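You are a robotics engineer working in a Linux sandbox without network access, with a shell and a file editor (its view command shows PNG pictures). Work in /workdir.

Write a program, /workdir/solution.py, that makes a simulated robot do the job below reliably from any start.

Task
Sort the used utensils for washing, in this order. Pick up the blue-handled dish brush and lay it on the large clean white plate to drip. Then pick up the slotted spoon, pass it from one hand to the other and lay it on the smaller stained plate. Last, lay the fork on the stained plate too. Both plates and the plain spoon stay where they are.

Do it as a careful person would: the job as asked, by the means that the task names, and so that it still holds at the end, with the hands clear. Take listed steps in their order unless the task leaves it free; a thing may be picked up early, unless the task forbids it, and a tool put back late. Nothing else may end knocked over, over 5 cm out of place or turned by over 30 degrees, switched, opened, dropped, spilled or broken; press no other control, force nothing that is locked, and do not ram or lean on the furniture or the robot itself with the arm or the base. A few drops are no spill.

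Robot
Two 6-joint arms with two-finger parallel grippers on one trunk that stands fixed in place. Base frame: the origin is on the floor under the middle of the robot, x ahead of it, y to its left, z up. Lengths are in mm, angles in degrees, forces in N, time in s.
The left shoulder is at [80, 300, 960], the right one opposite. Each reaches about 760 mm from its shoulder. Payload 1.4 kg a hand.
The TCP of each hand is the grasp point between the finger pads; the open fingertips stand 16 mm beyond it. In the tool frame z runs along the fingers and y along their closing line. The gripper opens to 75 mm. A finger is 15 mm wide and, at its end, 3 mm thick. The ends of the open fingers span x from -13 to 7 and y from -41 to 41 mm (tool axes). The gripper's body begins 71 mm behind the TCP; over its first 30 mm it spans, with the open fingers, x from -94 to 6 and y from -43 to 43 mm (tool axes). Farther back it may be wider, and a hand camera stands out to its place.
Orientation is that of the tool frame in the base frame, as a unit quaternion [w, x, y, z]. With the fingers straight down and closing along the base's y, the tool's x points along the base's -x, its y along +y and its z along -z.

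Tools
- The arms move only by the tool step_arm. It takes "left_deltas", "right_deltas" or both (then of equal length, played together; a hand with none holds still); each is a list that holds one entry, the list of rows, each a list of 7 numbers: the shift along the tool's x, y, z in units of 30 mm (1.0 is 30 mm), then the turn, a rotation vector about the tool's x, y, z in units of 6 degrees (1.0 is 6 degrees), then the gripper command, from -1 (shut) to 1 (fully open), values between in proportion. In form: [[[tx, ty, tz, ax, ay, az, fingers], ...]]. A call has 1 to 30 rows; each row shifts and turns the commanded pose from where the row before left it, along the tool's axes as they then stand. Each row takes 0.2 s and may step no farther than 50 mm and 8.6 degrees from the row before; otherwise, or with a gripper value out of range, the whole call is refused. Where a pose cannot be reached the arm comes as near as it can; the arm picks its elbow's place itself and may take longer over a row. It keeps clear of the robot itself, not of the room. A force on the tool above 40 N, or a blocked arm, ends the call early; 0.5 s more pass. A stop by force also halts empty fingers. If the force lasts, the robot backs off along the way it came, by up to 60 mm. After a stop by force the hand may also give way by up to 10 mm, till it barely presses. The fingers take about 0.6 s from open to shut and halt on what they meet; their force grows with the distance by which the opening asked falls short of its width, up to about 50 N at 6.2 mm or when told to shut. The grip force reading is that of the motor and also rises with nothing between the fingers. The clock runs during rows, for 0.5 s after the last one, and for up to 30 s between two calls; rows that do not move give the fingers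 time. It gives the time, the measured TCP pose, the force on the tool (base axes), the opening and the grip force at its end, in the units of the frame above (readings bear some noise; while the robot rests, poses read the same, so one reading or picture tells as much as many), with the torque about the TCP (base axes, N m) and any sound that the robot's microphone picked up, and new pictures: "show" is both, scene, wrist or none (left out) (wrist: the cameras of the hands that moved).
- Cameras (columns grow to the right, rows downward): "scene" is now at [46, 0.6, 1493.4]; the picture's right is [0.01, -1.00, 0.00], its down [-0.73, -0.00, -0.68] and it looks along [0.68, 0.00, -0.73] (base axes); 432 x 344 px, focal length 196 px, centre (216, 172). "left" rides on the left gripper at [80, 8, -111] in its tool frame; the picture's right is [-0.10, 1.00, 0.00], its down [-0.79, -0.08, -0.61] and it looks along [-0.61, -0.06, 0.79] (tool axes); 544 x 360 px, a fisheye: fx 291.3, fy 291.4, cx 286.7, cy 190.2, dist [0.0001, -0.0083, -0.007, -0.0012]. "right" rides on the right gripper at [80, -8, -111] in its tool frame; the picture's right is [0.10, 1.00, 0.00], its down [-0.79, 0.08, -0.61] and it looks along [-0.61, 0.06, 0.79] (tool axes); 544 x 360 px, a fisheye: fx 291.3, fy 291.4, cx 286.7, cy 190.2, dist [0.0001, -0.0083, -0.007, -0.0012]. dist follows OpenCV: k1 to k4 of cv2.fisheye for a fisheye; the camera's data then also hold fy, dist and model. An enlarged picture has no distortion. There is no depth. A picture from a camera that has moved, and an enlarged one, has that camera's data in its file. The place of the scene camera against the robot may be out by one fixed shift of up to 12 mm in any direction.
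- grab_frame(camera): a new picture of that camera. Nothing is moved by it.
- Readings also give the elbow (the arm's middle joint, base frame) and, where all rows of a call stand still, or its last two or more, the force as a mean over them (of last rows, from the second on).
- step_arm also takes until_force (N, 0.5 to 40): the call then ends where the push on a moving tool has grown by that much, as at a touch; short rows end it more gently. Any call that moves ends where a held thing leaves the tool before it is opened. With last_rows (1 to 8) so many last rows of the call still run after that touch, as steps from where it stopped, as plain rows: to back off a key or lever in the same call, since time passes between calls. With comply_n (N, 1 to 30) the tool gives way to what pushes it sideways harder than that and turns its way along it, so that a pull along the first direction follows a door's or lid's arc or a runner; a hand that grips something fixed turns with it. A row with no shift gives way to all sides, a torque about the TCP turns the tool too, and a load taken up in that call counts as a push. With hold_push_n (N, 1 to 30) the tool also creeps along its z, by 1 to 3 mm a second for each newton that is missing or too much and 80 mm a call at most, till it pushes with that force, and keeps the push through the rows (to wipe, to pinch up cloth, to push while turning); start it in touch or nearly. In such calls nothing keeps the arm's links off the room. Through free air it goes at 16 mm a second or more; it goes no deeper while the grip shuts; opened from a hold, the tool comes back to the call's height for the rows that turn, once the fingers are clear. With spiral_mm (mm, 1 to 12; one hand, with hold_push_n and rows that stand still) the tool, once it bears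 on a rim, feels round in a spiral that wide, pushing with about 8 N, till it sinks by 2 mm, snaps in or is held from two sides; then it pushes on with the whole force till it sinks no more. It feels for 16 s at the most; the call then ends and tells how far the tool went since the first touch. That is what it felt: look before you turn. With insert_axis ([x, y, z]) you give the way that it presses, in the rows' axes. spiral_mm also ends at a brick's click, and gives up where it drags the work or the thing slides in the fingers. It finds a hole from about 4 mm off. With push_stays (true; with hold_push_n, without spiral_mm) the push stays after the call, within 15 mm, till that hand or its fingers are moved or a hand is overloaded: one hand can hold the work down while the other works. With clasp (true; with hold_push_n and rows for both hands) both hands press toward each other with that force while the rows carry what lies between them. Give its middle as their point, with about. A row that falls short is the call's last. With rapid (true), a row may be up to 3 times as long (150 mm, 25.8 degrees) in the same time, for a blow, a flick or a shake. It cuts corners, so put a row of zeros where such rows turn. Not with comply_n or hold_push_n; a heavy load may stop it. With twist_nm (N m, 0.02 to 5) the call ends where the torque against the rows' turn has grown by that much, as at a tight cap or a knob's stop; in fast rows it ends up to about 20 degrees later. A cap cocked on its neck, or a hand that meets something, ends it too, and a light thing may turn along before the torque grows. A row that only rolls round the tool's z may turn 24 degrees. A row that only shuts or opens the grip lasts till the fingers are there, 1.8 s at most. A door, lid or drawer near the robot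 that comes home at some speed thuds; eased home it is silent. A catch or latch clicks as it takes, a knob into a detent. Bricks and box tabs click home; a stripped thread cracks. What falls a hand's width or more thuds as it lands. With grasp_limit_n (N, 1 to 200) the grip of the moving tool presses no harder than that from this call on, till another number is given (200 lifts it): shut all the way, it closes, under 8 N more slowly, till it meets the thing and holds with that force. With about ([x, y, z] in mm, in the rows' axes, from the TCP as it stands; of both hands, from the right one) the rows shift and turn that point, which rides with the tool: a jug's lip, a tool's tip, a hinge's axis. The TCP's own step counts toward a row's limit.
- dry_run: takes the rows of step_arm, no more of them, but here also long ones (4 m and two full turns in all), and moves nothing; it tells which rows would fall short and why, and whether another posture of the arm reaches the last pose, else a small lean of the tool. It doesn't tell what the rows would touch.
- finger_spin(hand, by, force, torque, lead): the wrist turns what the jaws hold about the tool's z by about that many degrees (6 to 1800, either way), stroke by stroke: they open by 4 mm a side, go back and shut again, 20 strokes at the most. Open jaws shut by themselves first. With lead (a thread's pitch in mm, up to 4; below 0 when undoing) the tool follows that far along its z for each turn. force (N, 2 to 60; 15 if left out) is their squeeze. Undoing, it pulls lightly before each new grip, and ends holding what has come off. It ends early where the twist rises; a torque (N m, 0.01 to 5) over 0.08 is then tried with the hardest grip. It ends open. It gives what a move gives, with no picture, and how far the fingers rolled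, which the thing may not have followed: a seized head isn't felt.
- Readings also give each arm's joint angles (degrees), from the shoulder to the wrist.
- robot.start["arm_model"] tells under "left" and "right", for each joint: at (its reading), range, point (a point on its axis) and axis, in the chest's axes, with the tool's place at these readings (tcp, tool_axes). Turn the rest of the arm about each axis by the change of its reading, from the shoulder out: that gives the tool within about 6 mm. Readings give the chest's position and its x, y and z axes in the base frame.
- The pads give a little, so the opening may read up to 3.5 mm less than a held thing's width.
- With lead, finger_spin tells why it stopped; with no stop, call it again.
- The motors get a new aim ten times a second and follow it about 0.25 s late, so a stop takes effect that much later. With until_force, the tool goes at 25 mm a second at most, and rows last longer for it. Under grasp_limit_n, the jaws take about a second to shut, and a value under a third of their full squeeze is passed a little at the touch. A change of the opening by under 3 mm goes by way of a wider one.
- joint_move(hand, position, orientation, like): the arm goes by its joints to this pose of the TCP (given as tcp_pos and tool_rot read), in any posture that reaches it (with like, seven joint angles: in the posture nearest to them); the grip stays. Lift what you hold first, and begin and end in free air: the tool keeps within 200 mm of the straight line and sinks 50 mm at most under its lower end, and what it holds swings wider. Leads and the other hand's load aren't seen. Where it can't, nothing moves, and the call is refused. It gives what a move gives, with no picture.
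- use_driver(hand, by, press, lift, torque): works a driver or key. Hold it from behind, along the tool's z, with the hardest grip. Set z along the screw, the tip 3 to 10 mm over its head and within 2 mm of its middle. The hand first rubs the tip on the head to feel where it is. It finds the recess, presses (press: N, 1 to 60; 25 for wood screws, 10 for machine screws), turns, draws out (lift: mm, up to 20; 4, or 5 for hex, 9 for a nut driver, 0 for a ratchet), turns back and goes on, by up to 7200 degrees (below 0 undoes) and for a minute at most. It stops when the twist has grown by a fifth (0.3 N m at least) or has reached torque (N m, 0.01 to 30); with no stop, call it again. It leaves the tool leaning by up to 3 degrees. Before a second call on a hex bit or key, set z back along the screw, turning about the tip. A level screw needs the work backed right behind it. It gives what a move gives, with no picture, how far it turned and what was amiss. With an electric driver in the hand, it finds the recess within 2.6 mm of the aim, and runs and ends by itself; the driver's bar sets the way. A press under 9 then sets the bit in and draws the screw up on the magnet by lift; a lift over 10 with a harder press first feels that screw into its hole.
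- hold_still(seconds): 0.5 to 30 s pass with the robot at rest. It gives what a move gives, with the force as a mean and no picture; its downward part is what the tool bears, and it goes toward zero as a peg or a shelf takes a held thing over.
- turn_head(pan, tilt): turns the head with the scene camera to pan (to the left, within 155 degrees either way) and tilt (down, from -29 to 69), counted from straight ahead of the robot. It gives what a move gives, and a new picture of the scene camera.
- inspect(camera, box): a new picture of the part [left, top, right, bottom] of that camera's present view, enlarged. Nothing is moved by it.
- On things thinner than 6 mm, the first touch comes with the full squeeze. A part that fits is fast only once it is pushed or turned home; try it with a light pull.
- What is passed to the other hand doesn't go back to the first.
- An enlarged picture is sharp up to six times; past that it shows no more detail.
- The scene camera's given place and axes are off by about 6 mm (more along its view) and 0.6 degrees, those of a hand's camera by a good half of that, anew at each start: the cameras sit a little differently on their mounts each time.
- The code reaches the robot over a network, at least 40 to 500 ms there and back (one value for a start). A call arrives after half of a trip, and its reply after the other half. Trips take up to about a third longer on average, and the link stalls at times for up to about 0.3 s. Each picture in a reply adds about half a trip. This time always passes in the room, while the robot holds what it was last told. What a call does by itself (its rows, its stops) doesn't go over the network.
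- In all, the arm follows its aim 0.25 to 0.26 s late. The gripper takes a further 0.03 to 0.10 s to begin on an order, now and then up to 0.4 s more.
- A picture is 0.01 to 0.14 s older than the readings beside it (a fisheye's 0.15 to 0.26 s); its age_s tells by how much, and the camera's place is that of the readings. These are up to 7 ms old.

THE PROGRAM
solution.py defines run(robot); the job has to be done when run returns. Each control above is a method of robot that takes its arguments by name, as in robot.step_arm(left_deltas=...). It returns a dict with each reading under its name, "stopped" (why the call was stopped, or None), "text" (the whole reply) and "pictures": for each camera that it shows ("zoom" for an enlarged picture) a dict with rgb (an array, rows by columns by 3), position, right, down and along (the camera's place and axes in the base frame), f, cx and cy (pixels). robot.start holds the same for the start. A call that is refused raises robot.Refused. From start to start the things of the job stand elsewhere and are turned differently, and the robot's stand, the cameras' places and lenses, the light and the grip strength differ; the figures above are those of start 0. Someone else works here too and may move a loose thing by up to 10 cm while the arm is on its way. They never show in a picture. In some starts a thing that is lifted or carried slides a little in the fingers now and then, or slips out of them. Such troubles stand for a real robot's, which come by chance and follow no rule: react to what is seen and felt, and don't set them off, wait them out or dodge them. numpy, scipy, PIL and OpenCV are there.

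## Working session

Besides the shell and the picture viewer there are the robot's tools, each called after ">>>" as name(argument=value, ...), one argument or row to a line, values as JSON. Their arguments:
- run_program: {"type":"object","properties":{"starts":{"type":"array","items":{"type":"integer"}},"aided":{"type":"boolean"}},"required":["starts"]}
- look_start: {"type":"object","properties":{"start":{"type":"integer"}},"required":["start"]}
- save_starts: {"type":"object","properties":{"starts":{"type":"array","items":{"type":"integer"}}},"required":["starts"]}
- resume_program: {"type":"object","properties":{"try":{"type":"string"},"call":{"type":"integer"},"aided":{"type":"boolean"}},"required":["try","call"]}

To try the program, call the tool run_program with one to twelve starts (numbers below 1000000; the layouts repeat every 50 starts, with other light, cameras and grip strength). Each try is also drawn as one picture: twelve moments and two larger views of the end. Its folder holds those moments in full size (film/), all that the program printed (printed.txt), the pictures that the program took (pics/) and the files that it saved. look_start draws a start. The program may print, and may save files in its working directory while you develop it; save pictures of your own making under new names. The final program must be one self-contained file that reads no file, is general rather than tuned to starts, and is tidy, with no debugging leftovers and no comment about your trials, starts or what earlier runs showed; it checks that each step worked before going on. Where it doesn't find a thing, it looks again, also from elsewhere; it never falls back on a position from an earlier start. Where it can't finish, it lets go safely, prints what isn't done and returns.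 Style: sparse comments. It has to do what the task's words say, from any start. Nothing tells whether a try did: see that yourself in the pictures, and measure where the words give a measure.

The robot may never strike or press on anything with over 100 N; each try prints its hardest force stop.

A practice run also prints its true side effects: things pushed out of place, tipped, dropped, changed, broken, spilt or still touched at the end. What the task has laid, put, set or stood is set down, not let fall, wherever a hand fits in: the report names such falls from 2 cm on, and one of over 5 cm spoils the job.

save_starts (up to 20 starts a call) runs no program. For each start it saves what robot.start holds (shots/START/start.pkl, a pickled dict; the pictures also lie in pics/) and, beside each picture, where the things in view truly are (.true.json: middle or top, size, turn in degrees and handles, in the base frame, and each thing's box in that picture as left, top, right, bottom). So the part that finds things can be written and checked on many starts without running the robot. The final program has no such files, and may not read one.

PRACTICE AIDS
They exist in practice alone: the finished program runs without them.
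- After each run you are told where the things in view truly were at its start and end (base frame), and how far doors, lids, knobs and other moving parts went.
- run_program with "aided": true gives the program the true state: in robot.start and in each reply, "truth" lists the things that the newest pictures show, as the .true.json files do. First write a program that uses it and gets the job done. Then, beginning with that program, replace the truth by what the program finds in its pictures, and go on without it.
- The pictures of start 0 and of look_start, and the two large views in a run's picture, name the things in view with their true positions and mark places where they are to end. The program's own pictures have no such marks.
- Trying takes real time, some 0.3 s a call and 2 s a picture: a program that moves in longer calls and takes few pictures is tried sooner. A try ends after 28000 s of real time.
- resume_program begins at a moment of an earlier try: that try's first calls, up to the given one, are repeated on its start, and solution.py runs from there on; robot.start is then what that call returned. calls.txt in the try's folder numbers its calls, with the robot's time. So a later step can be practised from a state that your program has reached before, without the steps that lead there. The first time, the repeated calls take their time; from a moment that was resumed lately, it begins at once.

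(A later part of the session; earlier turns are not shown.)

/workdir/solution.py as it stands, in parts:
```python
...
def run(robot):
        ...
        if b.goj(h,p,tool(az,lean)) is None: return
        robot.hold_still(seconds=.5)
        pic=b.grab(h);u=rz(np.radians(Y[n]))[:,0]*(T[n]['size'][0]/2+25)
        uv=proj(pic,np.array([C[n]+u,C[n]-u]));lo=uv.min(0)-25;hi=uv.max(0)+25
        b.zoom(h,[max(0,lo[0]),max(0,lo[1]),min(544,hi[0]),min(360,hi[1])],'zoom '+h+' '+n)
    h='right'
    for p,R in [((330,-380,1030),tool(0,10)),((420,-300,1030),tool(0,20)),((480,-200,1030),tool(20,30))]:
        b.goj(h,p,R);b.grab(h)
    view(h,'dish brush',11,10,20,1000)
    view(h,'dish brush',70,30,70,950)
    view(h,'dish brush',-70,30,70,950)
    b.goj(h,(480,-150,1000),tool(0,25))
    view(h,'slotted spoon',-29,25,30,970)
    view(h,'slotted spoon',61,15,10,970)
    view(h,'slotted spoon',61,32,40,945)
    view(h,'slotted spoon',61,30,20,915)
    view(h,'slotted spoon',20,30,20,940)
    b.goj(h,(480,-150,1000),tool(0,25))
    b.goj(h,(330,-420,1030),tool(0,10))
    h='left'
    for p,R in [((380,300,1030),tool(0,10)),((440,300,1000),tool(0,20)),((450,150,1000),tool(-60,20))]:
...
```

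```bash
cd /workdir; mkdir -p src; cat > src/a_geom.py <<'E'
"""Sorts the used utensils: the brush onto the clean plate, then the slotted spoon (passed
from the right hand to the left) and the fork onto the stained plate.

Lengths are in mm, angles in degrees, poses are 4 x 4 matrices in the base frame.
"""
from dataclasses import dataclass
from functools import cached_property
from itertools import product

import cv2
import numpy as np
from scipy.spatial.transform import Rotation

SIDES = ("left", "right")
SIGN = {"left": -1, "right": 1}


# ---------------------------------------------------------------- geometry

def turn(axis, angle):
    a = np.radians(angle)
    i, j = {"x": (1, 2), "y": (2, 0), "z": (0, 1)}[axis]
    T = np.broadcast_to(np.eye(4), np.shape(a) + (4, 4)).copy()
    T[..., i, i] = T[..., j, j] = np.cos(a)
    T[..., j, i] = np.sin(a)
    T[..., i, j] = -np.sin(a)
    return T


def shift(x=0.0, y=0.0, z=0.0):
    xyz = np.stack(np.broadcast_arrays(x, y, z), -1)
    T = np.broadcast_to(np.eye(4), xyz.shape[:-1] + (4, 4)).copy()
    T[..., :3, 3] = xyz
    return T


def nudge(rotvec, offset):
    T = shift(*offset)
    T[:3, :3] = Rotation.from_rotvec(rotvec, degrees=True).as_matrix()
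    return T


def inverse(T):
    return np.linalg.inv(T)


def apply(T, points):
    return points @ np.swapaxes(T[..., :3, :3], -1, -2) + T[..., None, :3, 3]


def rotvec(T):
    return Rotation.from_matrix(T[..., :3, :3]).as_rotvec(degrees=True)


def heading(T):
    return np.degrees(np.arctan2(T[..., 1, 0], T[..., 0, 0]))


def norm(v):
    return np.linalg.norm(v, axis=-1)


def grid(*axes):
    return np.stack(np.meshgrid(*axes, indexing="ij"), -1).reshape(-1, len(axes)).astype(float)


def pointing(yaw, lean, bank=0.0):
    """Fingers down, their tips leaning toward the direction yaw, banked about it."""
    return turn("z", yaw) @ turn("x", bank) @ turn("y", 180 - lean)


# ---------------------------------------------------------------- the arms

JOINT_LOW = np.array([-148, -88, 30, -88, 2, -118])
JOINT_HIGH = np.array([173, 118, 175, 88, 178, 118])
WRIST_TO_TCP = np.array([44, 0, 166.3])
UPPER_ARM, FOREARM, ELBOW_BEND = 264, np.hypot(245, 60), np.degrees(np.arctan2(60, 245))
FINGERTIP = np.array([4.0, 0.0, 16.0])


def shoulder(side):
    return np.array([60, -300 * SIGN[side], 960.0])


def links(side, q):
    s, q = SIGN[side], np.moveaxis(q, -1, 0)
    base = shift(*shoulder(side)) @ turn("z", s * q[0]) @ shift(20)
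    elbow = base @ turn("y", q[1]) @ shift(z=UPPER_ARM)
    pitch = elbow @ turn("y", q[2] - 90) @ shift(245, 0, 60)
    wrist = pitch @ turn("y", q[3]) @ shift(74)
    tool = wrist @ turn("z", s * (90 - q[4])) @ turn("x", s * q[5]) @ turn("y", 90)
    return base, elbow, pitch, wrist, tool @ shift(*WRIST_TO_TCP)


def forward(side, q):
    return links(side, q)[-1]


def joints(side, T):
    """Inverse kinematics; a pose beyond reach gives the stretched arm."""
    s = SIGN[side]
    w = T[..., :3, 3] - T[..., :3, :3] @ WRIST_TO_TCP - shoulder(side)
    azimuth = np.degrees(np.arctan2(w[..., 1], w[..., 0]))
    M = turn("z", -azimuth) @ T @ turn("y", -90)
    yaw = np.degrees(np.arcsin(np.clip(M[..., 1, 0], -1, 1)))
    pitch = np.degrees(np.arctan2(-M[..., 2, 0], M[..., 0, 0]))
    M = turn("z", -yaw) @ turn("y", -pitch) @ M
    roll = np.degrees(np.arctan2(M[..., 2, 1], M[..., 1, 1]))
    r = norm(w[..., :2]) - 20 - 74 * np.cos(np.radians(pitch))
    z = w[..., 2] + 74 * np.sin(np.radians(pitch))
    cosine = (r * r + z * z - UPPER_ARM ** 2 - FOREARM ** 2) / (2 * UPPER_ARM * FOREARM)
    bend = np.arccos(np.clip(cosine, -1, 1))
    lift = np.degrees(np.arctan2(r, z)
                      - np.arctan2(FOREARM * np.sin(bend), UPPER_ARM + FOREARM * np.cos(bend)))
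    elbow = np.degrees(bend) + ELBOW_BEND
    return np.stack([s * azimuth, lift, elbow, pitch - lift - elbow + 90, 90 - s * yaw, s * roll], -1)


def joint_margin(q):
    return np.minimum(q - JOINT_LOW, JOINT_HIGH - q).min(-1)


def hand_points(opening):
    """Points on the outside of the fingers, the gripper's body and the camera (tool frame)."""
    finger = np.array([[6, 0, 16], [6, 3, 15], [-3.5, 3, 14], [6, 5, 3], [-11, 5, 3],
                       [6, 8, -12], [-19, 8, -15], [6, 18, -37], [-40, 10, -42], [6, 30, -62],
                       [-90, 10, -62]]) + [0, opening / 2, 0]
    body = grid([-94, 6], [-43, 43], [-71, -101])
    camera = grid([64, 96], [-22, 22], [-127, -95])
    return np.vstack([finger, finger * [1, -1, 1], body, camera])


# ---------------------------------------------------------------- the things

@dataclass
class Plate:
    name: str
    radius: float
    rim_height: float
    profile: tuple

    def height(self, r):
        return np.interp(r, *self.profile, right=0)


class Utensil:
    """A chain of elliptic sections along x, as it lies on a flat surface.

    Each section: station, height of its middle, half width, half thickness, and how far
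    the thing reaches below that middle.
    """

    def __init__(self, name, sections, balance, blue=False):
        self.name, self.balance, self.blue = name, balance, blue
        self.sections = np.array(sections, float)
        self.ends = self.sections[[0, -1], 0]

    def at(self, s):
        return [np.interp(s, self.sections[:, 0], column) for column in self.sections.T[1:]]

    def stations(self, count):
        s = np.linspace(*self.ends, 400)
        arc = np.r_[0, np.cumsum(np.hypot(np.diff(s), np.diff(self.at(s)[1])))]
        return np.interp(np.linspace(0, arc[-1], count), arc, s)

    def spine(self, s):
        return np.stack([s, np.zeros_like(s), self.at(s)[0]], -1)

    @cached_property
    def hull(self):
        s = self.stations(25)
        _, w, t, below = self.at(s)
        o = np.zeros_like(s)
        offsets = ([o, w, o], [o, -w, o], [o, o, t], [o, o, -below])
        return np.vstack([self.spine(s) + np.transpose(d) for d in offsets])

    def outline(self, eyes, count):
        """The closed silhouette as seen from each of the eyes (own frame)."""
        s = self.stations(count)
        z, w, t, _ = self.at(s)
        across, up = (eyes[:, 2:] - z.mean()) * w, -eyes[:, 1:2] * t
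        scale = np.hypot(across, up) + 1e-9
        side = np.stack([0 * across, w * across / scale, t * up / scale], -1)
        spine = self.spine(s)
        return np.concatenate([spine + side, (spine - side)[:, -2:0:-1]], 1)


CLEAN_PLATE = Plate("large plate", 134, 24, ([0, 70, 88, 134], [7, 7, 17, 25]))
STAINED_PLATE = Plate("stained plate", 99.3, 19, ([0, 50, 75, 100], [7, 7, 12, 20]))
PLATES = (CLEAN_PLATE, STAINED_PLATE)

BRUSH = Utensil("dish brush", [
    (-125, 8, 0, 0, 0), (-123, 8, 6, 4, 4), (-115, 8, 10, 7, 7), (-80, 11, 11.5, 8, 8),
    (-40, 16, 11, 8.5, 8.5), (0, 24, 8.5, 7.5, 7.5), (40, 31, 7, 6.5, 6.5),
    (70, 33, 7.5, 6, 6), (82, 32, 9, 6, 8), (88, 31, 15, 6, 28), (103, 29, 20, 6, 29),
    (118, 27, 14, 5, 27), (125, 26, 0, 0, 20)], balance=10, blue=True)
SPOON = Utensil("slotted spoon", [
    (-94, 2, 0, 0, 0), (-92, 2, 4.5, 1.5, 1.5), (-85, 2, 8.5, 2, 2), (-75, 2.5, 11, 2, 2),
    (-62, 3, 8, 2, 2), (-40, 4, 7.5, 2, 2), (-10, 6, 5.5, 2, 2), (16, 7.5, 3.6, 2, 2),
    (35, 5.5, 5.5, 1.5, 2), (39, 6, 13.5, 1, 4), (48, 8, 20.5, 1, 8), (63, 11, 24, 1, 10),
    (78, 14, 20.5, 1, 8), (88, 16, 13, 1, 5), (93, 17, 5, 1, 2), (94, 17, 0, 0, 0)], balance=5)
FORK = Utensil("fork", [
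    (-85, 2, 0, 0, 0), (-83, 2, 4, 1.5, 1.5), (-75, 3, 6.5, 2, 2), (-55, 6, 6, 2, 2),
    (-20, 11, 3.6, 2, 2), (5, 14, 2.4, 2, 2), (18, 13, 2.4, 2, 2), (27, 10, 3.5, 2, 2),
    (35, 6, 10, 1.5, 1.5), (48, 3, 11.5, 1.2, 3), (62, 6, 11, 1, 1), (75, 12, 10, 1, 1),
    (85, 18.5, 8.5, .7, .7), (85.5, 19, 0, 0, 0)], balance=0)
E
cat > src/b_vision.py <<'E'


# ---------------------------------------------------------------- pictures

def project(lens, points):
    """Pixels of points given in the camera's own axes."""
    x, y, z = np.moveaxis(points, -1, 0)
    if lens.get("model") == "fisheye":
        r = np.hypot(x, y) + 1e-9
        angle = np.minimum(np.arctan2(r, z), 1.4)
        scale = angle * np.polyval([*lens["dist"][::-1], 1], angle ** 2) / r
    else:
        scale = 1 / np.maximum(z, 1)
    return np.stack([lens["cx"] + lens["f"] * scale * x, lens["cy"] + lens["f"] * scale * y], -1)


def outward(loop):
    """Unit normals of closed pixel loops."""
    along = np.roll(loop, -1, -2) - np.roll(loop, 1, -2)
    normal = np.stack([along[..., 1], -along[..., 0]], -1) / (norm(along)[..., None] + 1e-9)
    sense = np.sign(((loop - loop.mean(-2, keepdims=True)) * normal).sum((-1, -2), keepdims=True))
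    return normal * sense


class View:
    """A picture, the pose of its camera and a mask of what the robot hides in it."""

    BINS = 12

    def __init__(self, camera, picture, pose):
        self.camera, self.lens, self.pose = camera, picture, pose
        self.rgb = picture["rgb"].astype(np.float32)
        self.size = np.array(self.rgb.shape[1::-1])
        self.hidden = np.zeros(self.rgb.shape[:2], np.uint8)
        self._edges = {}

    def pixels(self, points):
        return project(self.lens, apply(inverse(self.pose), points))

    def scale(self, point):
        return self.lens["f"] / norm(point - self.pose[:3, 3])

    def hide(self, points):
        local = apply(inverse(self.pose), points)
        local = local[local[:, 2] > 20]
        if len(local) > 2:
            corners = np.clip(project(self.lens, local), -5000, 5000).astype(np.int32)
            cv2.fillConvexPoly(self.hidden, cv2.convexHull(corners), 1)

    def lookup(self, uv):
        """Row, column and visibility of pixel positions."""
        rounded = np.rint(uv).astype(int)
        inside = np.clip(rounded, 2, self.size - 3)
        u, v = inside[..., 0], inside[..., 1]
        return v, u, (inside == rounded).all(-1) & (self.hidden[v, u] == 0)

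    @cached_property
    def china(self):
        """Brightness in which the warm white of the plates stands out from the steel."""
        return cv2.GaussianBlur(self.rgb @ np.float32([1.5, 0.5, -1]), (0, 0), 0.8)

    def edges(self, blue, slack):
        """Edge strength (0 to 1) for each direction, spread over slack pixels."""
        if (blue, slack) in self._edges:
            return self._edges[blue, slack]
        if slack:
            disc = cv2.getStructuringElement(cv2.MORPH_ELLIPSE, (2 * slack + 1,) * 2)
            maps = np.array([cv2.GaussianBlur(cv2.dilate(m, disc), (0, 0), 0.5 * slack)
                             for m in self.edges(blue, 0)])
        else:
            if blue:
                share = (self.rgb[..., 2] - self.rgb[..., 0]) / (self.rgb[..., 2] + 25)
                image = 150 * np.clip(share - np.median(share) - 0.06, 0, 0.25)
            else:
                image = self.rgb.mean(-1)
            image = cv2.GaussianBlur(image, (0, 0), 0.7)
            gx, gy = (cv2.Sobel(image, cv2.CV_32F, d, 1 - d) / 8 for d in (1, 0))
            power = gx * gx + gy * gy
            direction = np.arctan2(gy, gx)
            strength = power / (power + (4 if blue else 8) ** 2)
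            maps = np.array([strength * np.cos(direction - np.float32(k * np.pi / self.BINS)) ** 8
                             for k in range(self.BINS)])
        self._edges[blue, slack] = maps
        return maps

    def support(self, loops, blue, slack, band):
        """For each point of the pixel loops: how well an outer edge runs there, and if it shows."""
        normal = outward(loops)
        angle = np.arctan2(normal[..., 1], normal[..., 0])
        k = np.rint(angle * self.BINS / np.pi).astype(int) % self.BINS
        v, u, seen = self.lookup(loops)
        value = self.edges(blue, slack)[k, v, u]
        v, u, _ = self.lookup(loops + normal * band)
        return value - 0.6 * self.edges(blue, 0)[k, v, u], seen

    def step_edges(self, image, uv, normal, reach):
        """Where the image falls most steeply along each normal, and by how much."""
        steps = np.arange(-reach - 1.5, reach + 1.6, 0.5)
        line = (uv[:, None] + steps[:, None] * normal[:, None]).astype(np.float32)
        values = cv2.remap(image, line[..., 0], line[..., 1], cv2.INTER_LINEAR)
        fall = values[:, :-4] - values[:, 4:]
        rows, k = np.arange(len(uv)), fall[:, 1:-1].argmax(1) + 1
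        a, b, c = (fall[rows, k + d] for d in (-1, 0, 1))
        offset = steps[k + 2] + 0.25 * np.clip((a - c) / (a - 2 * b + c - 1e-6), -1, 1)
        peak = (b >= a) & (b >= c) & self.lookup(line)[2].all(1)
        return uv + offset[:, None] * normal, b * peak, values


UNSEEN = 0.3


def match(thing, poses, views, slack, count=40):
    """Mean edge support of the thing's silhouette at each pose; slack is in mm."""
    total = weight = 0
    for view in views:
        to_camera = inverse(view.pose) @ poses
        eyes = -np.einsum("hji,hj->hi", to_camera[:, :3, :3], to_camera[:, :3, 3])
        loops = project(view.lens, apply(to_camera, thing.outline(eyes, count)))
        scale = view.scale(np.median(poses[:, :3, 3], 0))
        value, seen = view.support(loops, thing.blue, max(1, round(slack * scale)),
                                   (4 + slack) * scale + 1)
        total = total + (value * seen).sum(1) + 0.3 * UNSEEN * (~seen).sum(1)
        weight = weight + seen.sum(1) + 0.3 * (~seen).sum(1)
    return total / weight


def climb(score, seeds, spread, slacks=(4, 2.5, 1.5, 0.8)):
    """Coarse-to-fine random search from the seeds; gives the best parameters and score."""
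    rng = np.random.default_rng(0)
    values = np.concatenate([score(part, slacks[0], 20)
                             for part in np.array_split(seeds, len(seeds) // 8000 + 1)])
    best = seeds[np.argsort(-values)[:60]]
    for slack, keep in zip(slacks, (60, 24, 8, 4)):
        best = best[:keep]
        for _ in range(3):
            steps = rng.normal(size=(len(best), 24, len(spread))) * spread * slack / slacks[0]
            steps[:, 0] = 0
            trials = best[:, None] + steps
            values = score(trials.reshape(-1, len(spread)), slack, 40).reshape(len(best), -1)
            best, values = trials[np.arange(len(best)), values.argmax(1)], values.max(1)
        best = best[np.argsort(-values)]
    return best[0], values.max()


# ---------------------------------------------------------------- self-calibration

MOUNT = {"left": nudge([-28.45, -31.36, 91.76], [80, 7.9, -111]),
         "right": nudge([-30.57, -27.71, 81.11], [80, -7.9, -111])}
USUAL_JOINTS = np.array([10, 30, 70, 60, 90, 0])
FINGER_OUTLINE = np.array([[-13, 0, -1], [-11, 0, 4], [-7, 0, 9.5], [-3.5, 0, 14], [1, 0, 15],
                           [6, 0.3, 15.7], [6, 1.6, 16.1], [6, 2.8, 15], [6, 3.9, 10],
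                           [6, 5.1, 4], [6, 6.3, -2], [6, 7.5, -8], [6, 8.3, -12]])


class Calibration:
    """A Kalman filter over the errors of the joints and cameras, the counter's height and the
    plates, fed with the plates' rims and the fingertips as the cameras see them."""

    def __init__(self):
        blocks = {"scene": [0.7] * 3 + [8] * 3, "counter": [15]}
        for plate in PLATES:
            blocks[plate.name] = [10, 10, 0.6, 0.6]
        for side in SIDES:
            blocks[side, "offset"] = [1.2, 2.2, 2.2, 2.2, 2.2, 2.2]
            blocks[side, "slope"] = [0.5] * 6
            blocks[side, "play"] = [0.15, 0.2, 0.2, 0.3, 0.3, 0.3]
            blocks[side, "mount"] = [0.4] * 3 + [3] * 3
        ends = np.cumsum([len(b) for b in blocks.values()])
        self.index = {key: np.arange(end - len(blocks[key]), end) for key, end in zip(blocks, ends)}
        self.sigma = np.concatenate(list(blocks.values()))
        self.x, self.P = np.zeros(ends[-1]), np.diag(self.sigma ** 2.0)
        self.x[self.index["counter"]] = 870
        self.last_joints = {}
        for side in SIDES:
            usual = forward(side, USUAL_JOINTS)
            self.update(lambda x: (self.hand(side, usual, x) - usual)[:3, 3] / 8)

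    @property
    def counter(self):
        return self.x[self.index["counter"][0]]

    def centre(self, plate):
        return self.x[self.index[plate.name][:2]]

    def reset(self, plate, centre):
        i = self.index[plate.name]
        self.x[i] = [*centre, 0, 0]
        self.P[i], self.P[:, i] = 0, 0
        self.P[i, i] = self.sigma[i] ** 2

    def joint_error(self, side, q, x=None):
        x = self.x if x is None else x
        offset, slope, play = (x[self.index[side, k]] for k in ("offset", "slope", "play"))
        return offset + slope * (q - USUAL_JOINTS) / 30 + play

    def hand(self, side, reading, x=None):
        """Where the hand truly is at that reading."""
        q = joints(side, reading)
        return forward(side, q + self.joint_error(side, q, x))

    def aim(self, side, pose):
        """The joint readings at which the hand is truly at that pose."""
        q = joints(side, pose)
        return q - self.joint_error(side, q - self.joint_error(side, q))

    def mount(self, side, x=None):
        error = (self.x if x is None else x)[self.index[side, "mount"]]
        return MOUNT[side] @ nudge(error[:3], error[3:])

    def camera(self, camera, reading, x=None):
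        """The true camera pose, from the pose read for the head's camera or for the hand."""
        if camera in SIDES:
            return self.hand(camera, reading, x) @ self.mount(camera, x)
        error = (self.x if x is None else x)[self.index["scene"]]
        return reading @ nudge(error[:3], error[3:])

    def rim(self, plate, x=None):
        x = self.x if x is None else x
        cx, cy, a, b = x[self.index[plate.name]]
        angle = np.linspace(0, 2 * np.pi, 72, endpoint=False)
        r = plate.radius + a * np.cos(2 * angle) + b * np.sin(2 * angle)
        z = x[self.index["counter"]] + plate.rim_height + 0 * r
        return np.c_[cx + r * np.cos(angle), cy + r * np.sin(angle), z]

    def moved(self, side, reading):
        """Lets the joints' play change with the way that the arm has gone."""
        q = joints(side, reading)
        way = norm(q - self.last_joints.get(side, q))
        self.last_joints[side] = q
        i, kept = self.index[side, "play"], 0.3 + 0.7 * np.exp(-way / 3)
        kept *= np.exp(-way / 40)
        self.x[i] *= kept
        self.P[i] *= kept
        self.P[:, i] *= kept
        self.P[i, i] += (1 - kept ** 2) * self.sigma[i] ** 2

    def solve(self, residual, x, robust=np.inf):
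        """One robust Gauss-Newton step from x; gives the new state and its covariance."""
        r = residual(x)
        J = np.array([residual(x + d) - r for d in np.eye(len(x)) * 1e-3]).T * 1e3
        information, step = np.linalg.inv(self.P), np.zeros(len(x))
        for _ in range(6):
            weighted = J.T / (1 + ((r + J @ step) / robust) ** 2)
            P = np.linalg.inv(information + weighted @ J)
            step = P @ (information @ (self.x - x) - weighted @ r)
        return x + step, P

    def update(self, residual):
        self.x, self.P = self.solve(residual, self.x)

    def plausible(self, x):
        return (x - self.x) @ np.linalg.solve(self.P, x - self.x) < 45

    def fit_edges(self, view, image, curves, normals, least_fall, noise, reaches):
        """Fits the pixel curves(x) to the image's edges; true if enough of them were found."""
        uv, x = curves(self.x), self.x
        normal = normals(uv)
        shifts = grid(*[np.arange(-reaches[0], reaches[0] + 1, 1.5)] * 2)
        spots = (uv + shifts[:, None]).astype(np.float32)
        inner, outer = (cv2.remap(image, p[..., 0], p[..., 1], cv2.INTER_LINEAR)
                        for p in (spots + np.float32(d * normal) for d in (-2.5, 2.5)))
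        votes = np.clip((inner - outer) / (3 * least_fall), -0.5, 1) * view.lookup(spots)[2]
        uv = uv + shifts[np.argmax(votes.sum(1) * (1 - 0.15 * norm(shifts) / reaches[0]))]
        for reach in reaches[1:]:
            normal = normals(uv)
            found, fall, _ = view.step_edges(image, uv, normal, reach)
            good = fall > least_fall
            if good.sum() < 14:
                return False
            x, P = self.solve(lambda y: ((curves(y) - found) * normal).sum(1)[good] / noise, x,
                              robust=0.4 * reach / noise)
            uv = curves(x)
        close = good & (abs(((uv - found) * normal).sum(1)) < 1.2)
        if close.sum() < max(14, 0.45 * view.lookup(uv)[2].sum()) or not self.plausible(x):
            return False
        self.x, self.P = x, P
        return True

    def see_rims(self, view, reading, plates, doubt):
        def curves(x):
            rims = np.vstack([self.rim(plate, x) for plate in plates])
            return project(view.lens, apply(inverse(self.camera(view.camera, reading, x)), rims))

        def normals(uv):
            return outward(uv.reshape(len(plates), -1, 2)).reshape(-1, 2)

        found = self.fit_edges(view, view.china, curves, normals, 5, 1.2, (doubt, 8, 6, 4, 3, 2))
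        view.pose = self.camera(view.camera, reading)
        return found

    def see_fingers(self, view, opening):
        finger = FINGER_OUTLINE + [0, opening / 2, 0]
        outline = np.vstack([finger, finger * [1, -1, 1]])

        def curves(x):
            return project(view.lens, apply(inverse(self.mount(view.camera, x)), outline))[used]

        whole = project(view.lens, apply(inverse(self.mount(view.camera)), outline))
        used = np.tile(np.r_[False, [True] * (len(finger) - 2), False], 2)
        normal = outward(whole.reshape(2, -1, 2)).reshape(-1, 2)[used]
        darkness = -cv2.GaussianBlur(np.minimum(view.rgb.mean(-1), 130), (0, 0), 1)
        return self.fit_edges(view, darkness, curves, lambda uv: normal, 15, 1.5, (42, 6, 4, 3))
E
cat > src/c_robot.py <<'E'


# ---------------------------------------------------------------- moving and looking

class Setback(Exception):
    """A step did not work out; the thing has to be looked for again."""


PARKED = np.array([-65, 0, 85, 80, 90, 0.0])
BALL = grid([-1, 0, 1], [-1, 0, 1], [-1, 0, 1])
BALL = BALL / np.maximum(norm(BALL), 1)[:, None]


class Body:
    """The robot, with moves and pictures in calibrated coordinates."""

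    def __init__(self, robot):
        self.robot, self.state = robot, robot.start
        self.calibration = Calibration()
        self.command = {side: self.reading(side) for side in SIDES}
        self.opening = {side: 75.0 for side in SIDES}
        self.lens = dict(robot.start["pictures"])

    def reading(self, side):
        w, x, y, z = self.state[side + "_tool_rot"]
        T = shift(*self.state[side + "_tcp_pos"])
        T[:3, :3] = Rotation.from_quat([x, y, z, w]).as_matrix()
        return T

    def hand(self, side):
        return self.calibration.hand(side, self.reading(side))

    def width(self, side):
        return self.state[side + "_width"]

    def margin(self, side, poses):
        return joint_margin(self.calibration.aim(side, poses))

    def play(self, paths, rest=2):
        """Plays the commanded poses of one or both hands, then rests for some rows."""
        count = max(len(path) for path in paths.values()) + rest
        poses = {side: np.array([self.command[side], *path, *[path[-1]] * (count - len(path))])
                 for side, path in paths.items()}
        for first in range(0, count, 30):
            arguments = {}
            for side, path in poses.items():
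                part = path[first:first + 31]
                steps = inverse(part[:-1]) @ part[1:]
                fingers = np.full(len(steps), np.clip(self.opening[side] / 37.5 - 1, -1, 1))
                rows = np.c_[steps[:, :3, 3] / 30, rotvec(steps) / 6, fingers]
                arguments[side + "_deltas"] = [rows.tolist()]
                self.command[side] = part[-1]
            self.state = self.robot.step_arm(**arguments)
            for side in poses:
                self.calibration.moved(side, self.reading(side))
                if self.state["stopped"] or side + " hand out of reach" in self.state["text"]:
                    self.command[side] = self.reading(side)
            if self.state["stopped"]:
                raise Setback(self.state["stopped"])

    def route(self, side, goal, pace, straight=False):
        """Commanded poses from here to the goal joints, never sinking below the straight line."""
        start, end = self.command[side], forward(side, goal)
        q = joints(side, start)
        for count in range(1, 200):
            part = np.linspace(0, 1, count + 1)[:, None]
            path = forward(side, q + part * (goal - q))
            path[0] = start
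            line = path.copy()
            line[:, :3, 3] = start[:3, 3] + part * (end - start)[:3, 3]
            if not straight:
                line[:, :2, 3] = path[:, :2, 3]
                line[:, 2, 3] = np.maximum(line[:, 2, 3], path[:, 2, 3])
            if straight or (joint_margin(joints(side, line[1:])) > 0).all():
                path = line
            steps = inverse(path[:-1]) @ path[1:]
            if norm(steps[:, :3, 3]).max() <= pace and norm(rotvec(steps)).max() <= 7:
                break
        return path[1:]

    def move(self, pace=30, straight=False, **goals):
        self.play({side: self.route(side, self.calibration.aim(side, goal), pace, straight)
                   for side, goal in goals.items()})

    def push(self, side, offset, pace=10, rest=2):
        """Shifts the commanded pose by an offset in the base frame."""
        count = int(norm(offset) / pace) + 1
        parts = np.outer(offset, np.arange(1, count + 1) / count)
        self.play({side: shift(*parts) @ self.command[side]}, rest)

    def settle(self, side, goal, tolerance=1.5):
        """Works against the joints' friction till the hand is at the goal."""
        for _ in range(4):
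            error = (goal - self.hand(side))[:3, 3]
            if norm(error) < tolerance:
                return
            self.push(side, error * min(1, 12 / norm(error)), rest=1)

    def fingers(self, side, opening):
        self.opening[side] = opening
        self.play({side: [self.command[side]]}, rest=4)

    def rise(self, side, height, pace=15):
        """Lifts the hand to that height, drawing it in where the reach demands it."""
        here = self.command[side]
        if here[2, 3] > height - 3:
            return
        inward = shoulder(side)[:2] - here[:2, 3]
        back = np.arange(0, 90, 3.0)
        goals = shift(*np.outer(inward / norm(inward), back), height - here[2, 3]) @ here
        margin = joint_margin(joints(side, goals))
        goal = goals[np.argmax(np.minimum(margin, 0.5) - 1e-3 * back)]
        self.push(side, (goal - here)[:3, 3], pace, rest=0)

    def park(self, *sides):
        for side in sides:
            self.rise(side, self.calibration.counter + 85)
        self.play({side: self.route(side, PARKED, 40) for side in sides})

    def turn_head(self, pan, tilt):
        self.state = self.robot.turn_head(pan=pan, tilt=tilt)
        self.lens["scene"] = self.state["pictures"]["scene"]

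    def camera_reading(self, camera):
        if camera in SIDES:
            return self.reading(camera)
        lens = self.lens["scene"]
        T = shift(*lens["position"])
        T[:3, :3] = np.c_[lens["right"], lens["down"], lens["along"]]
        return T

    def view(self, camera, picture):
        view = View(camera, picture, self.calibration.camera(camera, self.camera_reading(camera)))
        for side in SIDES:
            hand, half = self.hand(side), self.width(side) / 2
            pad = 3 * BALL
            for sign in (1, -1):
                finger = hand_points(2 * half)[:11]
                for part in (finger[:7], finger[5:]):
                    points = np.vstack([part, part * [1, 0, 1] + [0, half, 0]]) * [1, sign, 1]
                    view.hide(apply(hand, (points[:, None] + pad).reshape(-1, 3)))
            view.hide(apply(hand, grid([-98, 10], [-50, 50], [-60, -101])))
            if side != camera:
                chain = [T[:3, 3] for T in links(side, joints(side, hand))[:4]]
                chain.append(apply(hand, np.array([[-44, 0, -90]]))[0])
                stalk = apply(hand, np.array([[-44, 0, -111], [80, 0, -111]]))
                for a, b, radius in zip([*chain[:-1], stalk[0]], [*chain[1:], stalk[1]],
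                                        (55, 55, 65, 42, 22)):
                    view.hide(np.vstack([a + radius * BALL, b + radius * BALL]))
        return view

    def frame(self, camera):
        return self.view(camera, self.robot.grab_frame(camera=camera)["pictures"][camera])

    def close_up(self, camera, points, border=0.12):
        """An enlarged view of the points, or None where the camera doesn't face them."""
        lens = self.lens[camera]
        size = np.array(lens["rgb"].shape[1::-1])
        pose = self.calibration.camera(camera, self.camera_reading(camera))
        uv = project(lens, apply(inverse(pose), points))
        extra = border * np.ptp(uv, axis=0).max() + 2
        low, high = np.clip(uv.min(0) - extra, 0, size), np.clip(uv.max(0) + extra, 0, size)
        if (high - low).min() < 12:
            return None
        box = [int(b) for b in (*low, *high)]
        return self.view(camera, self.robot.inspect(camera=camera, box=box)["pictures"]["zoom"])
E
cat > src/d_world.py <<'E'


# ---------------------------------------------------------------- what lies where

WORK_X = (290, 770)
STRIPS = ((-640, -200), (-380, 60), (-140, 300), (170, 610))
FOUND = 0.5


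class World:
    def __init__(self, body):
        self.body, self.calibration = body, body.calibration
        self.poses = {}

    def ground(self, xy):
        height = np.zeros(xy.shape[:-1])
        for plate in PLATES:
            height = np.maximum(height, plate.height(norm(xy - self.calibration.centre(plate))))
        return self.calibration.counter + height

    def resting(self, thing, places, roll=0.0):
        """Poses of the thing at rest on the counter or the plates, for rows of x, y and yaw."""
        flat = shift(places[:, 0], places[:, 1]) @ turn("z", places[:, 2])
        rolled = turn("x", roll)
        hull = apply(rolled, thing.hull)
        gap = (self.ground(apply(flat, hull)[..., :2]) - hull[:, 2]).astype(np.float32)
        arm = np.float32(hull[:, 0] - thing.balance)
        low, high = np.full(len(gap), -0.3, np.float32), np.full(len(gap), 0.3, np.float32)
        for _ in range(8):
            slope = (low + high) / 2
            lifted = gap - slope[:, None] * arm
            ahead = arm[lifted.argmax(1)] > 0
            low, high = np.where(ahead, slope, low), np.where(ahead, high, slope)
        z = lifted.max(1) - slope * thing.balance
        return shift(z=z) @ flat @ turn("y", -np.degrees(np.arctan(slope))) @ rolled

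    def region(self, x_range, y_range):
        return grid(x_range, y_range, [self.calibration.counter + 10])

    def find_plate(self, plate):
        """Searches the whole work area for a rim of the plate's size."""
        view = self.body.close_up("scene", self.region(WORK_X, (STRIPS[0][0], STRIPS[-1][1])), 0)
        rim = self.calibration.rim(plate) - [*self.calibration.centre(plate), 0]
        centres = grid(np.arange(*WORK_X, 4), np.arange(-600, 500, 4), [0])
        loops = view.pixels(centres[:, None] + rim[::2])
        normal = outward(loops)
        (v, u, seen), (v2, u2, _) = (view.lookup(loops + d * normal) for d in (-2, 2))
        votes = (np.clip((view.china[v, u] - view.china[v2, u2]) / 20, -1, 1) * seen).mean(1)
        for _ in range(3):
            centre = centres[votes.argmax()]
            self.calibration.reset(plate, centre[:2])
            if self.see_plate(plate):
                return
            votes[norm(centres - centre) < 25] = -1
        raise Setback(f"the {plate.name} is not to be seen")

    def see_plate(self, plate):
        view = self.body.close_up("scene", self.calibration.rim(plate))
        return view is not None and self.calibration.see_rims(
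            view, self.body.camera_reading("scene"), [plate], 12)

    def orient(self, side, doubt=12):
        """Corrects the arm's calibration by the rims that its camera sees."""
        view = self.body.frame(side)
        plates = [plate for plate in PLATES
                  if view.lookup(view.pixels(self.calibration.rim(plate)))[2].sum() > 14]
        return bool(plates) and self.calibration.see_rims(view, self.body.reading(side), plates, doubt)

    def fit(self, thing, views, seeds, roll):
        def score(places, slack, count):
            return match(thing, self.resting(thing, places, roll), views, slack, count)

        place, value = climb(score, seeds, np.array([3, 3, 2.5]))
        return value, self.resting(thing, place[None], roll)[0]

    def search(self, thing, view, y_range, roll):
        spots = grid(np.arange(*WORK_X, 6), np.arange(*y_range, 6))
        v, u, seen = view.lookup(view.pixels(np.c_[spots, self.ground(spots) + thing.at(0)[0]]))
        spots = spots[seen & (view.edges(thing.blue, 3).max(0)[v, u] > 0.45)]
        if not len(spots):
            return 0.0, None
        yaws = np.arange(0, 360, 6.0)
        seeds = np.c_[np.repeat(spots, len(yaws), 0), np.tile(yaws, len(spots))]
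        return self.fit(thing, [view], seeds, roll)
E
cat > dev/tail_common.py <<'E'


# ======== development harness ========
import pickle, time
np.set_printoptions(precision=1, suppress=True, linewidth=170)
class Recorder:
    def __init__(self, robot):
        self._r = robot; self.start = robot.start; self.Refused = robot.Refused; self.calls = []
    def __getattr__(self, name):
        def call(**k):
            r = getattr(self._r, name)(**k)
            self.calls.append((name, k, r))
            for l in r['text'].split('\n'):
                if any(w in l for w in ('out of reach', 'stopped', 'sound', 'heard', 'clear of', 'short')): print('   !', len(self.calls), l[:230])
            return r
        return call
    def dump(self):
        if not hasattr(self._r, 'replay'): pickle.dump((self.start, self.calls), open('rec.pkl', 'wb'))
E
cat > dev/t_survey.py <<'E'
def run(robot):
    rec=Recorder(robot)
    try: main(rec)
    finally: rec.dump()
def main(robot):
    b=Body(robot);w=World(b);c=b.calibration
    b.park('left','right');b.turn_head(0,50)
    for p in PLATES: w.find_plate(p);print(p.name,c.centre(p),c.counter)
    for s in STRIPS: b.close_up('scene',w.region(WORK_X,s),0)
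    T={t['name']:t for t in robot.calls[-1][2]['truth']+robot.start['truth']}
    for n,th in (('dish brush',BRUSH),('slotted spoon',SPOON),('fork',FORK)):
        t=T[n];b.close_up('scene',apply(shift(*t['centre'][:2],868)@turn('z',t['yaw']),th.hull),.25)
    for k,(yaw,lean,back,z) in enumerate(((0,20,30,135),(45,25,50,110),(-40,20,20,110),(80,35,-40,130))):
        goals={}
        for side,plate in (('left',STAINED_PLATE),('right',CLEAN_PLATE)):
            yy=yaw*SIGN[side];cen=c.centre(plate)
            o=grid(np.arange(-200,101,10),np.arange(-150,151,10),np.arange(0,36,5))
            G=shift(cen[0]+o[:,0],cen[1]+o[:,1],c.counter+z)@pointing(yy,o[:,2])
            uv=project(b.lens[side],apply(inverse(G@MOUNT[side]),np.array([[*cen,c.counter+20]])))[:,0]
            cost=norm(uv-[286,105])+abs(o[:,2]-lean)+1e3*(b.margin(side,G)<4)+1e3*(G[:,1,3]*SIGN[side]>-130)
            goals[side]=G[cost.argmin()]
        b.move(**goals)
        for side in SIDES:
            if k==0:
                v=b.close_up(side,apply(b.hand(side),grid([-14,8],[-48,48],[-12,16])));v.hidden[:]=0
                print(side,'fingers',c.see_fingers(v,b.width(side)),c.x[c.index[side,'mount']])
            h0=b.hand(side);ok=w.orient(side,45 if k==0 else 15)
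            print(k,side,ok,goals[side][:3,3],'jump',(b.hand(side)-h0)[:3,3],rotvec(b.hand(side)@inverse(h0)),'counter %.1f'%c.counter)
    print('plates',c.centre(CLEAN_PLATE)-T['dinner plate']['centre'][:2],c.centre(STAINED_PLATE)-T['used plate']['centre'][:2],c.x[c.index['large plate']][2:],c.x[c.index['stained plate']][2:])
E
cat > dev/build.sh <<'E'
cat src/[a-z]_*.py > solution.py
if [ -n "$1" ]; then cat dev/tail_common.py dev/$1.py >> solution.py; fi
python3 -c "import ast;ast.parse(open('solution.py').read())"
E
sh dev/build.sh t_survey; python3 -c "
import solution as S,numpy as np
c=S.Calibration();print(np.sqrt(np.diag(c.P)))
q=np.array([10,20,70,50,80,30.]);print(S.joints('left',S.forward('left',q)),S.forward('left',S.PARKED)[:3,3],S.forward('right',np.array([-36.2,1.3,90.8,87.6,90.5,-36.0])))
import sys;sys.path.insert(0,'dev');import kin;print(kin.tool(20,30,10),S.pointing(20,30,10))"
```

```text
[ 0.7  0.7  0.7  8.   8.   8.  15.  10.  10.   0.6  0.6 10.  10.   0.6  0.6  0.9  1.3  1.6  1.7  2.   2.2  0.5  0.5  0.5  0.5  0.5  0.5  0.1  0.2  0.2  0.3  0.3  0.3
  0.4  0.4  0.4  3.   3.   3.   0.9  1.3  1.6  1.7  2.   2.2  0.5  0.5  0.5  0.5  0.5  0.5  0.1  0.2  0.2  0.3  0.3  0.3  0.4  0.4  0.4  3.   3.   3. ]
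[10. 20. 70. 50. 80. 30.] [ 177.7  552.4 1061.6] [[  -1.     0.    -0.   236.5]
 [   0.     1.    -0.  -463. ]
 [   0.    -0.    -1.  1034.7]
 [   0.     0.     0.     1. ]]
[[-0.8 -0.3  0.4]
 [-0.2  0.9  0.3]
 [-0.5  0.2 -0.9]] [[-0.8 -0.3  0.4  0. ]
 [-0.2  0.9  0.3  0. ]
 [-0.5  0.2 -0.9  0. ]
 [ 0.   0.   0.   1. ]]
```

>>> run_program(
  starts=[0,1,3],
  aided=true,
)

```text
start 0: the program ran to its end; ended at 38 s after 27 calls; force stops 0; side effects: none; picture: runs/007_start0/film.png
truly, at the start (base frame, mm): dish brush middle [533.0, -226.0, 888.0], turned 11.0 degrees; dinner plate middle [525.0, -449.0, 880.0], turned -10.0 degrees; slotted spoon middle [553.0, -51.0, 878.0], turned 151.0 degrees; used plate middle [518.0, 196.0, 878.0], turned -2.0 degrees; fork middle [562.0, 431.0, 878.0], turned 78.0 degrees; top bench drawer unit drawer middle [568.0, 200.0, 744.0], slid to 0.0 (shut 0.0, open 475.0)
truly, at the end (base frame, mm): dish brush middle [533.0, -226.0, 888.0], turned 11.0 degrees; dinner plate middle [525.0, -449.0, 880.0], turned -10.0 degrees; slotted spoon middle [553.0, -51.0, 878.0], turned 151.0 degrees; used plate middle [518.0, 196.0, 878.0], turned -2.0 degrees; fork middle [562.0, 431.0, 878.0], turned 78.0 degrees; top bench drawer unit drawer middle [568.0, 200.0, 744.0], slid to 0.0 (shut 0.0, open 475.0); second bench drawer unit drawer middle [568.0, 200.0, 609.0], slid to 0.0 (shut 0.0, open 475.0); red stop button middle [909.0, 287.0, 936.0], slid to -0.0 (shut 0.0, open 4.0)
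truly, parts that move: top bench drawer unit drawer slides from 0 (shut) to 475 (open) mm: 0 at the start, 0 to 0 on the way, 0 at the end; second bench drawer unit drawer slides from 0 (shut) to 475 (open) mm: 0 at the start, 0 to 0 on the way, 0 at the end; red stop button slides from 0 (shut) to 4 (open) mm: -0 at the start, -0 to -0 on the way, -0 at the end; green wash button slides from 0 (shut) to 4 (open) mm: -0 at the start, -0 to -0 on the way, -0 at the end
large plate [ 526.2 -442.5] 871.7710726260391
stained plate [518.7 200.3] 874.046499306316
left fingers True [-0.   0.   0.  -0.2 -0.9  0.3]
0 left True [ 468.7  200.3 1009. ] jump [3.1 2.5 7.2] [ 0.8 -1.9  0.2] counter 868.9
right fingers True [ 0.1  0.1  0.   1.8 -3.7  2.4]
0 right True [ 476.  -441.7 1009. ] jump [ 0.2  5.6 -1.5] [1.  0.2 0.7] counter 869.3
1 left True [488.5 228.  979.3] jump [ 1.4 -1.3  1.3] [ 0.8 -1.2 -0.1] counter 872.8
1 right True [ 485.4 -484.6  979.3] jump [0.1 1.6 0.2] [ 0.7 -0.2  0.3] counter 872.4
2 left True [502.5 179.1 982.4] jump [ 1.8  0.5 -2.8] [ 0.4 -0.1  0.9] counter 873.1
2 right True [ 506.1 -422.2  982.4] jump [-0.8 -0.8 -0.1] [ 0.2  0.1 -0.1] counter 873.1
3 left True [ 474.6  258.1 1003.1] jump [ 0.7  1.  -0.5] [-0.3  0.2  0.4] counter 872.6
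3 right True [ 406.2 -423.5 1003.1] jump [ 0.8  0.3 -0.1] [0.4 0.3 0.7] counter 872.3
plates [0.6 2.7] [ 6.3 -0.3] [-0.3 -0.4] [ 0.1 -0.2]

start 1: the program ran to its end; ended at 23 s after 27 calls; force stops 0; side effects: none; picture: runs/007_start1/film.png
truly, at the start (base frame, mm): dish brush middle [616.0, -130.0, 888.0], turned 0.0 degrees; dinner plate middle [555.0, -356.0, 880.0], turned -17.0 degrees; slotted spoon middle [636.0, -40.0, 878.0], turned 0.0 degrees; used plate middle [487.0, 211.0, 878.0], turned 79.0 degrees; fork middle [523.0, 461.0, 878.0], turned 134.0 degrees; top bench drawer unit drawer middle [568.0, 200.0, 744.0], slid to 0.0 (shut 0.0, open 475.0)
truly, at the end (base frame, mm): dish brush middle [616.0, -130.0, 888.0], turned 0.0 degrees; dinner plate middle [555.0, -356.0, 880.0], turned -17.0 degrees; slotted spoon middle [636.0, -40.0, 878.0], turned 0.0 degrees; used plate middle [487.0, 211.0, 878.0], turned 79.0 degrees; fork middle [523.0, 461.0, 878.0], turned 134.0 degrees; top bench drawer unit drawer middle [568.0, 200.0, 744.0], slid to 0.0 (shut 0.0, open 475.0); second bench drawer unit drawer middle [568.0, 200.0, 609.0], slid to 0.0 (shut 0.0, open 475.0)
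truly, parts that move: top bench drawer unit drawer slides from 0 (shut) to 475 (open) mm: 0 at the start, 0 to 0 on the way, 0 at the end; second bench drawer unit drawer slides from 0 (shut) to 475 (open) mm: 0 at the start, 0 to 0 on the way, 0 at the end
large plate [ 553.4 -355.4] 870.5153286206804
stained plate [484.  208.3] 872.6973096694928
left fingers False [0. 0. 0. 0. 0. 0.]
0 left True [ 434.   208.3 1007.7] jump [ 0.1 -2.9 12.3] [-0.4 -3.   0.6] counter 868.6
right fingers True [-0.   0.   0.3 -0.9 -2.  -0.6]
0 right True [ 503.4 -357.5 1007.7] jump [-3.5  0.1 -5.4] [ 0.4  2.  -0.6] counter 866.9
1 left True [460.1 239.9 976.9] jump [5.4 3.3 3. ] [ 0.4 -1.7 -0.3] counter 869.7
1 right True [ 522.4 -386.6  976.9] jump [-2.   2.1  0.3] [ 0.6  0.8 -1.6] counter 869.0
2 left True [473.4 188.4 979. ] jump [ 1.6 -3.5 -3.1] [-0.1 -0.1 -0.2] counter 868.5
2 right True [ 532.5 -337.3  979. ] jump [-0.3 -1.4 -0.1] [-0.   0.  -0.2] counter 868.6
3 left True [465.7 258.  998.6] jump [ 1.8  0.8 -1.5] [-0.1 -0.1  0.2] counter 868.3
3 right True [ 433.2 -358.2  998.6] jump [ 1.4  0.3 -1.2] [0.2 0.3 0.9] counter 867.7
plates [-2.1 -4. ] [ 7.  -4.6] [-0.5 -0.4] [0.4 0.3]

start 3: the program ran to its end; ended at 30 s after 29 calls; force stops 0; side effects: none; picture: runs/007_start3/film.png
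truly, at the start (base frame, mm): dish brush middle [616.0, -160.0, 888.0], turned 4.0 degrees; dinner plate middle [508.0, -385.0, 880.0], turned 96.0 degrees; slotted spoon middle [648.0, -38.0, 878.0], turned -4.0 degrees; used plate middle [631.0, 148.0, 878.0], turned -81.0 degrees; fork middle [505.0, 319.0, 878.0], turned -14.0 degrees; top bench drawer unit drawer middle [668.0, 200.0, 744.0], slid to 0.0 (shut 0.0, open 475.0); left bench cupboard door middle [469.0, -233.0, 491.0], turned to 0.0 degrees (shut 0.0, open 108.0)
truly, at the end (base frame, mm): dish brush middle [616.0, -160.0, 888.0], turned 4.0 degrees; dinner plate middle [508.0, -385.0, 880.0], turned 96.0 degrees; slotted spoon middle [648.0, -38.0, 878.0], turned -4.0 degrees; used plate middle [631.0, 148.0, 878.0], turned -81.0 degrees; fork middle [505.0, 319.0, 878.0], turned -14.0 degrees; top bench drawer unit drawer middle [668.0, 200.0, 744.0], slid to 0.0 (shut 0.0, open 475.0); second bench drawer unit drawer middle [668.0, 200.0, 609.0], slid to 0.0 (shut 0.0, open 475.0)
truly, parts that move: top bench drawer unit drawer slides from 0 (shut) to 475 (open) mm: 0 at the start, 0 to 0 on the way, 0 at the end; left bench cupboard door turns from 0 (shut) to 108 (open) degrees: 0 at the start, 0 to 0 on the way, 0 at the end; second bench drawer unit drawer slides from 0 (shut) to 475 (open) mm: 0 at the start, 0 to 0 on the way, 0 at the end; red stop button slides from 0 (shut) to 4 (open) mm: -0 at the start, -0 to -0 on the way, -0 at the end
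large plate [ 510.5 -393.8] 877.7562641894527
stained plate [631.  137.4] 875.9350473862743
left fingers True [-0.1 -0.1 -0.1 -0.6  0.  -5. ]
0 left True [ 541.   137.4 1010.9] jump [-0.4 -4.2  7. ] [ 2.3 -1.7 -2.1] counter 872.2
right fingers True [-0.  -0.1  0.1 -3.7 -0.9  0. ]
0 right True [ 458.5 -393.6 1010.9] jump [-5.4 -1.5 -4.9] [-1.5  3.4  1.2] counter 869.3
1 left True [580.9 189.8 979.3] jump [-1.4 -1.9 -0.3] [0.4 0.5 1.8] counter 868.6
1 right True [ 473.9 -420.3  979.3] jump [0.3 2.  0.7] [ 0.4 -0.1  0.1] counter 868.6
2 left True [531.9 132.9 978.6] jump [ 0.8  0.5 -1. ] [-0.1 -0.1  0.4] counter 868.7
2 right True [ 482.6 -366.7  978.6] jump [-0.8 -1.4 -0.4] [-0.3  0.2  0. ] counter 868.7
3 left True [501.8 233.  998.7] jump [0.2 0.3 0.5] [0.1 0.  0.2] counter 867.9
3 right True [ 442.4 -396.7  998.7] jump [ 0.2  0.  -0.3] [0.3 0.2 0.8] counter 867.2
plates [-6.1 -3. ] [ 0.5 -5.8] [-0.2  0.3] [0.1 0.4]
```

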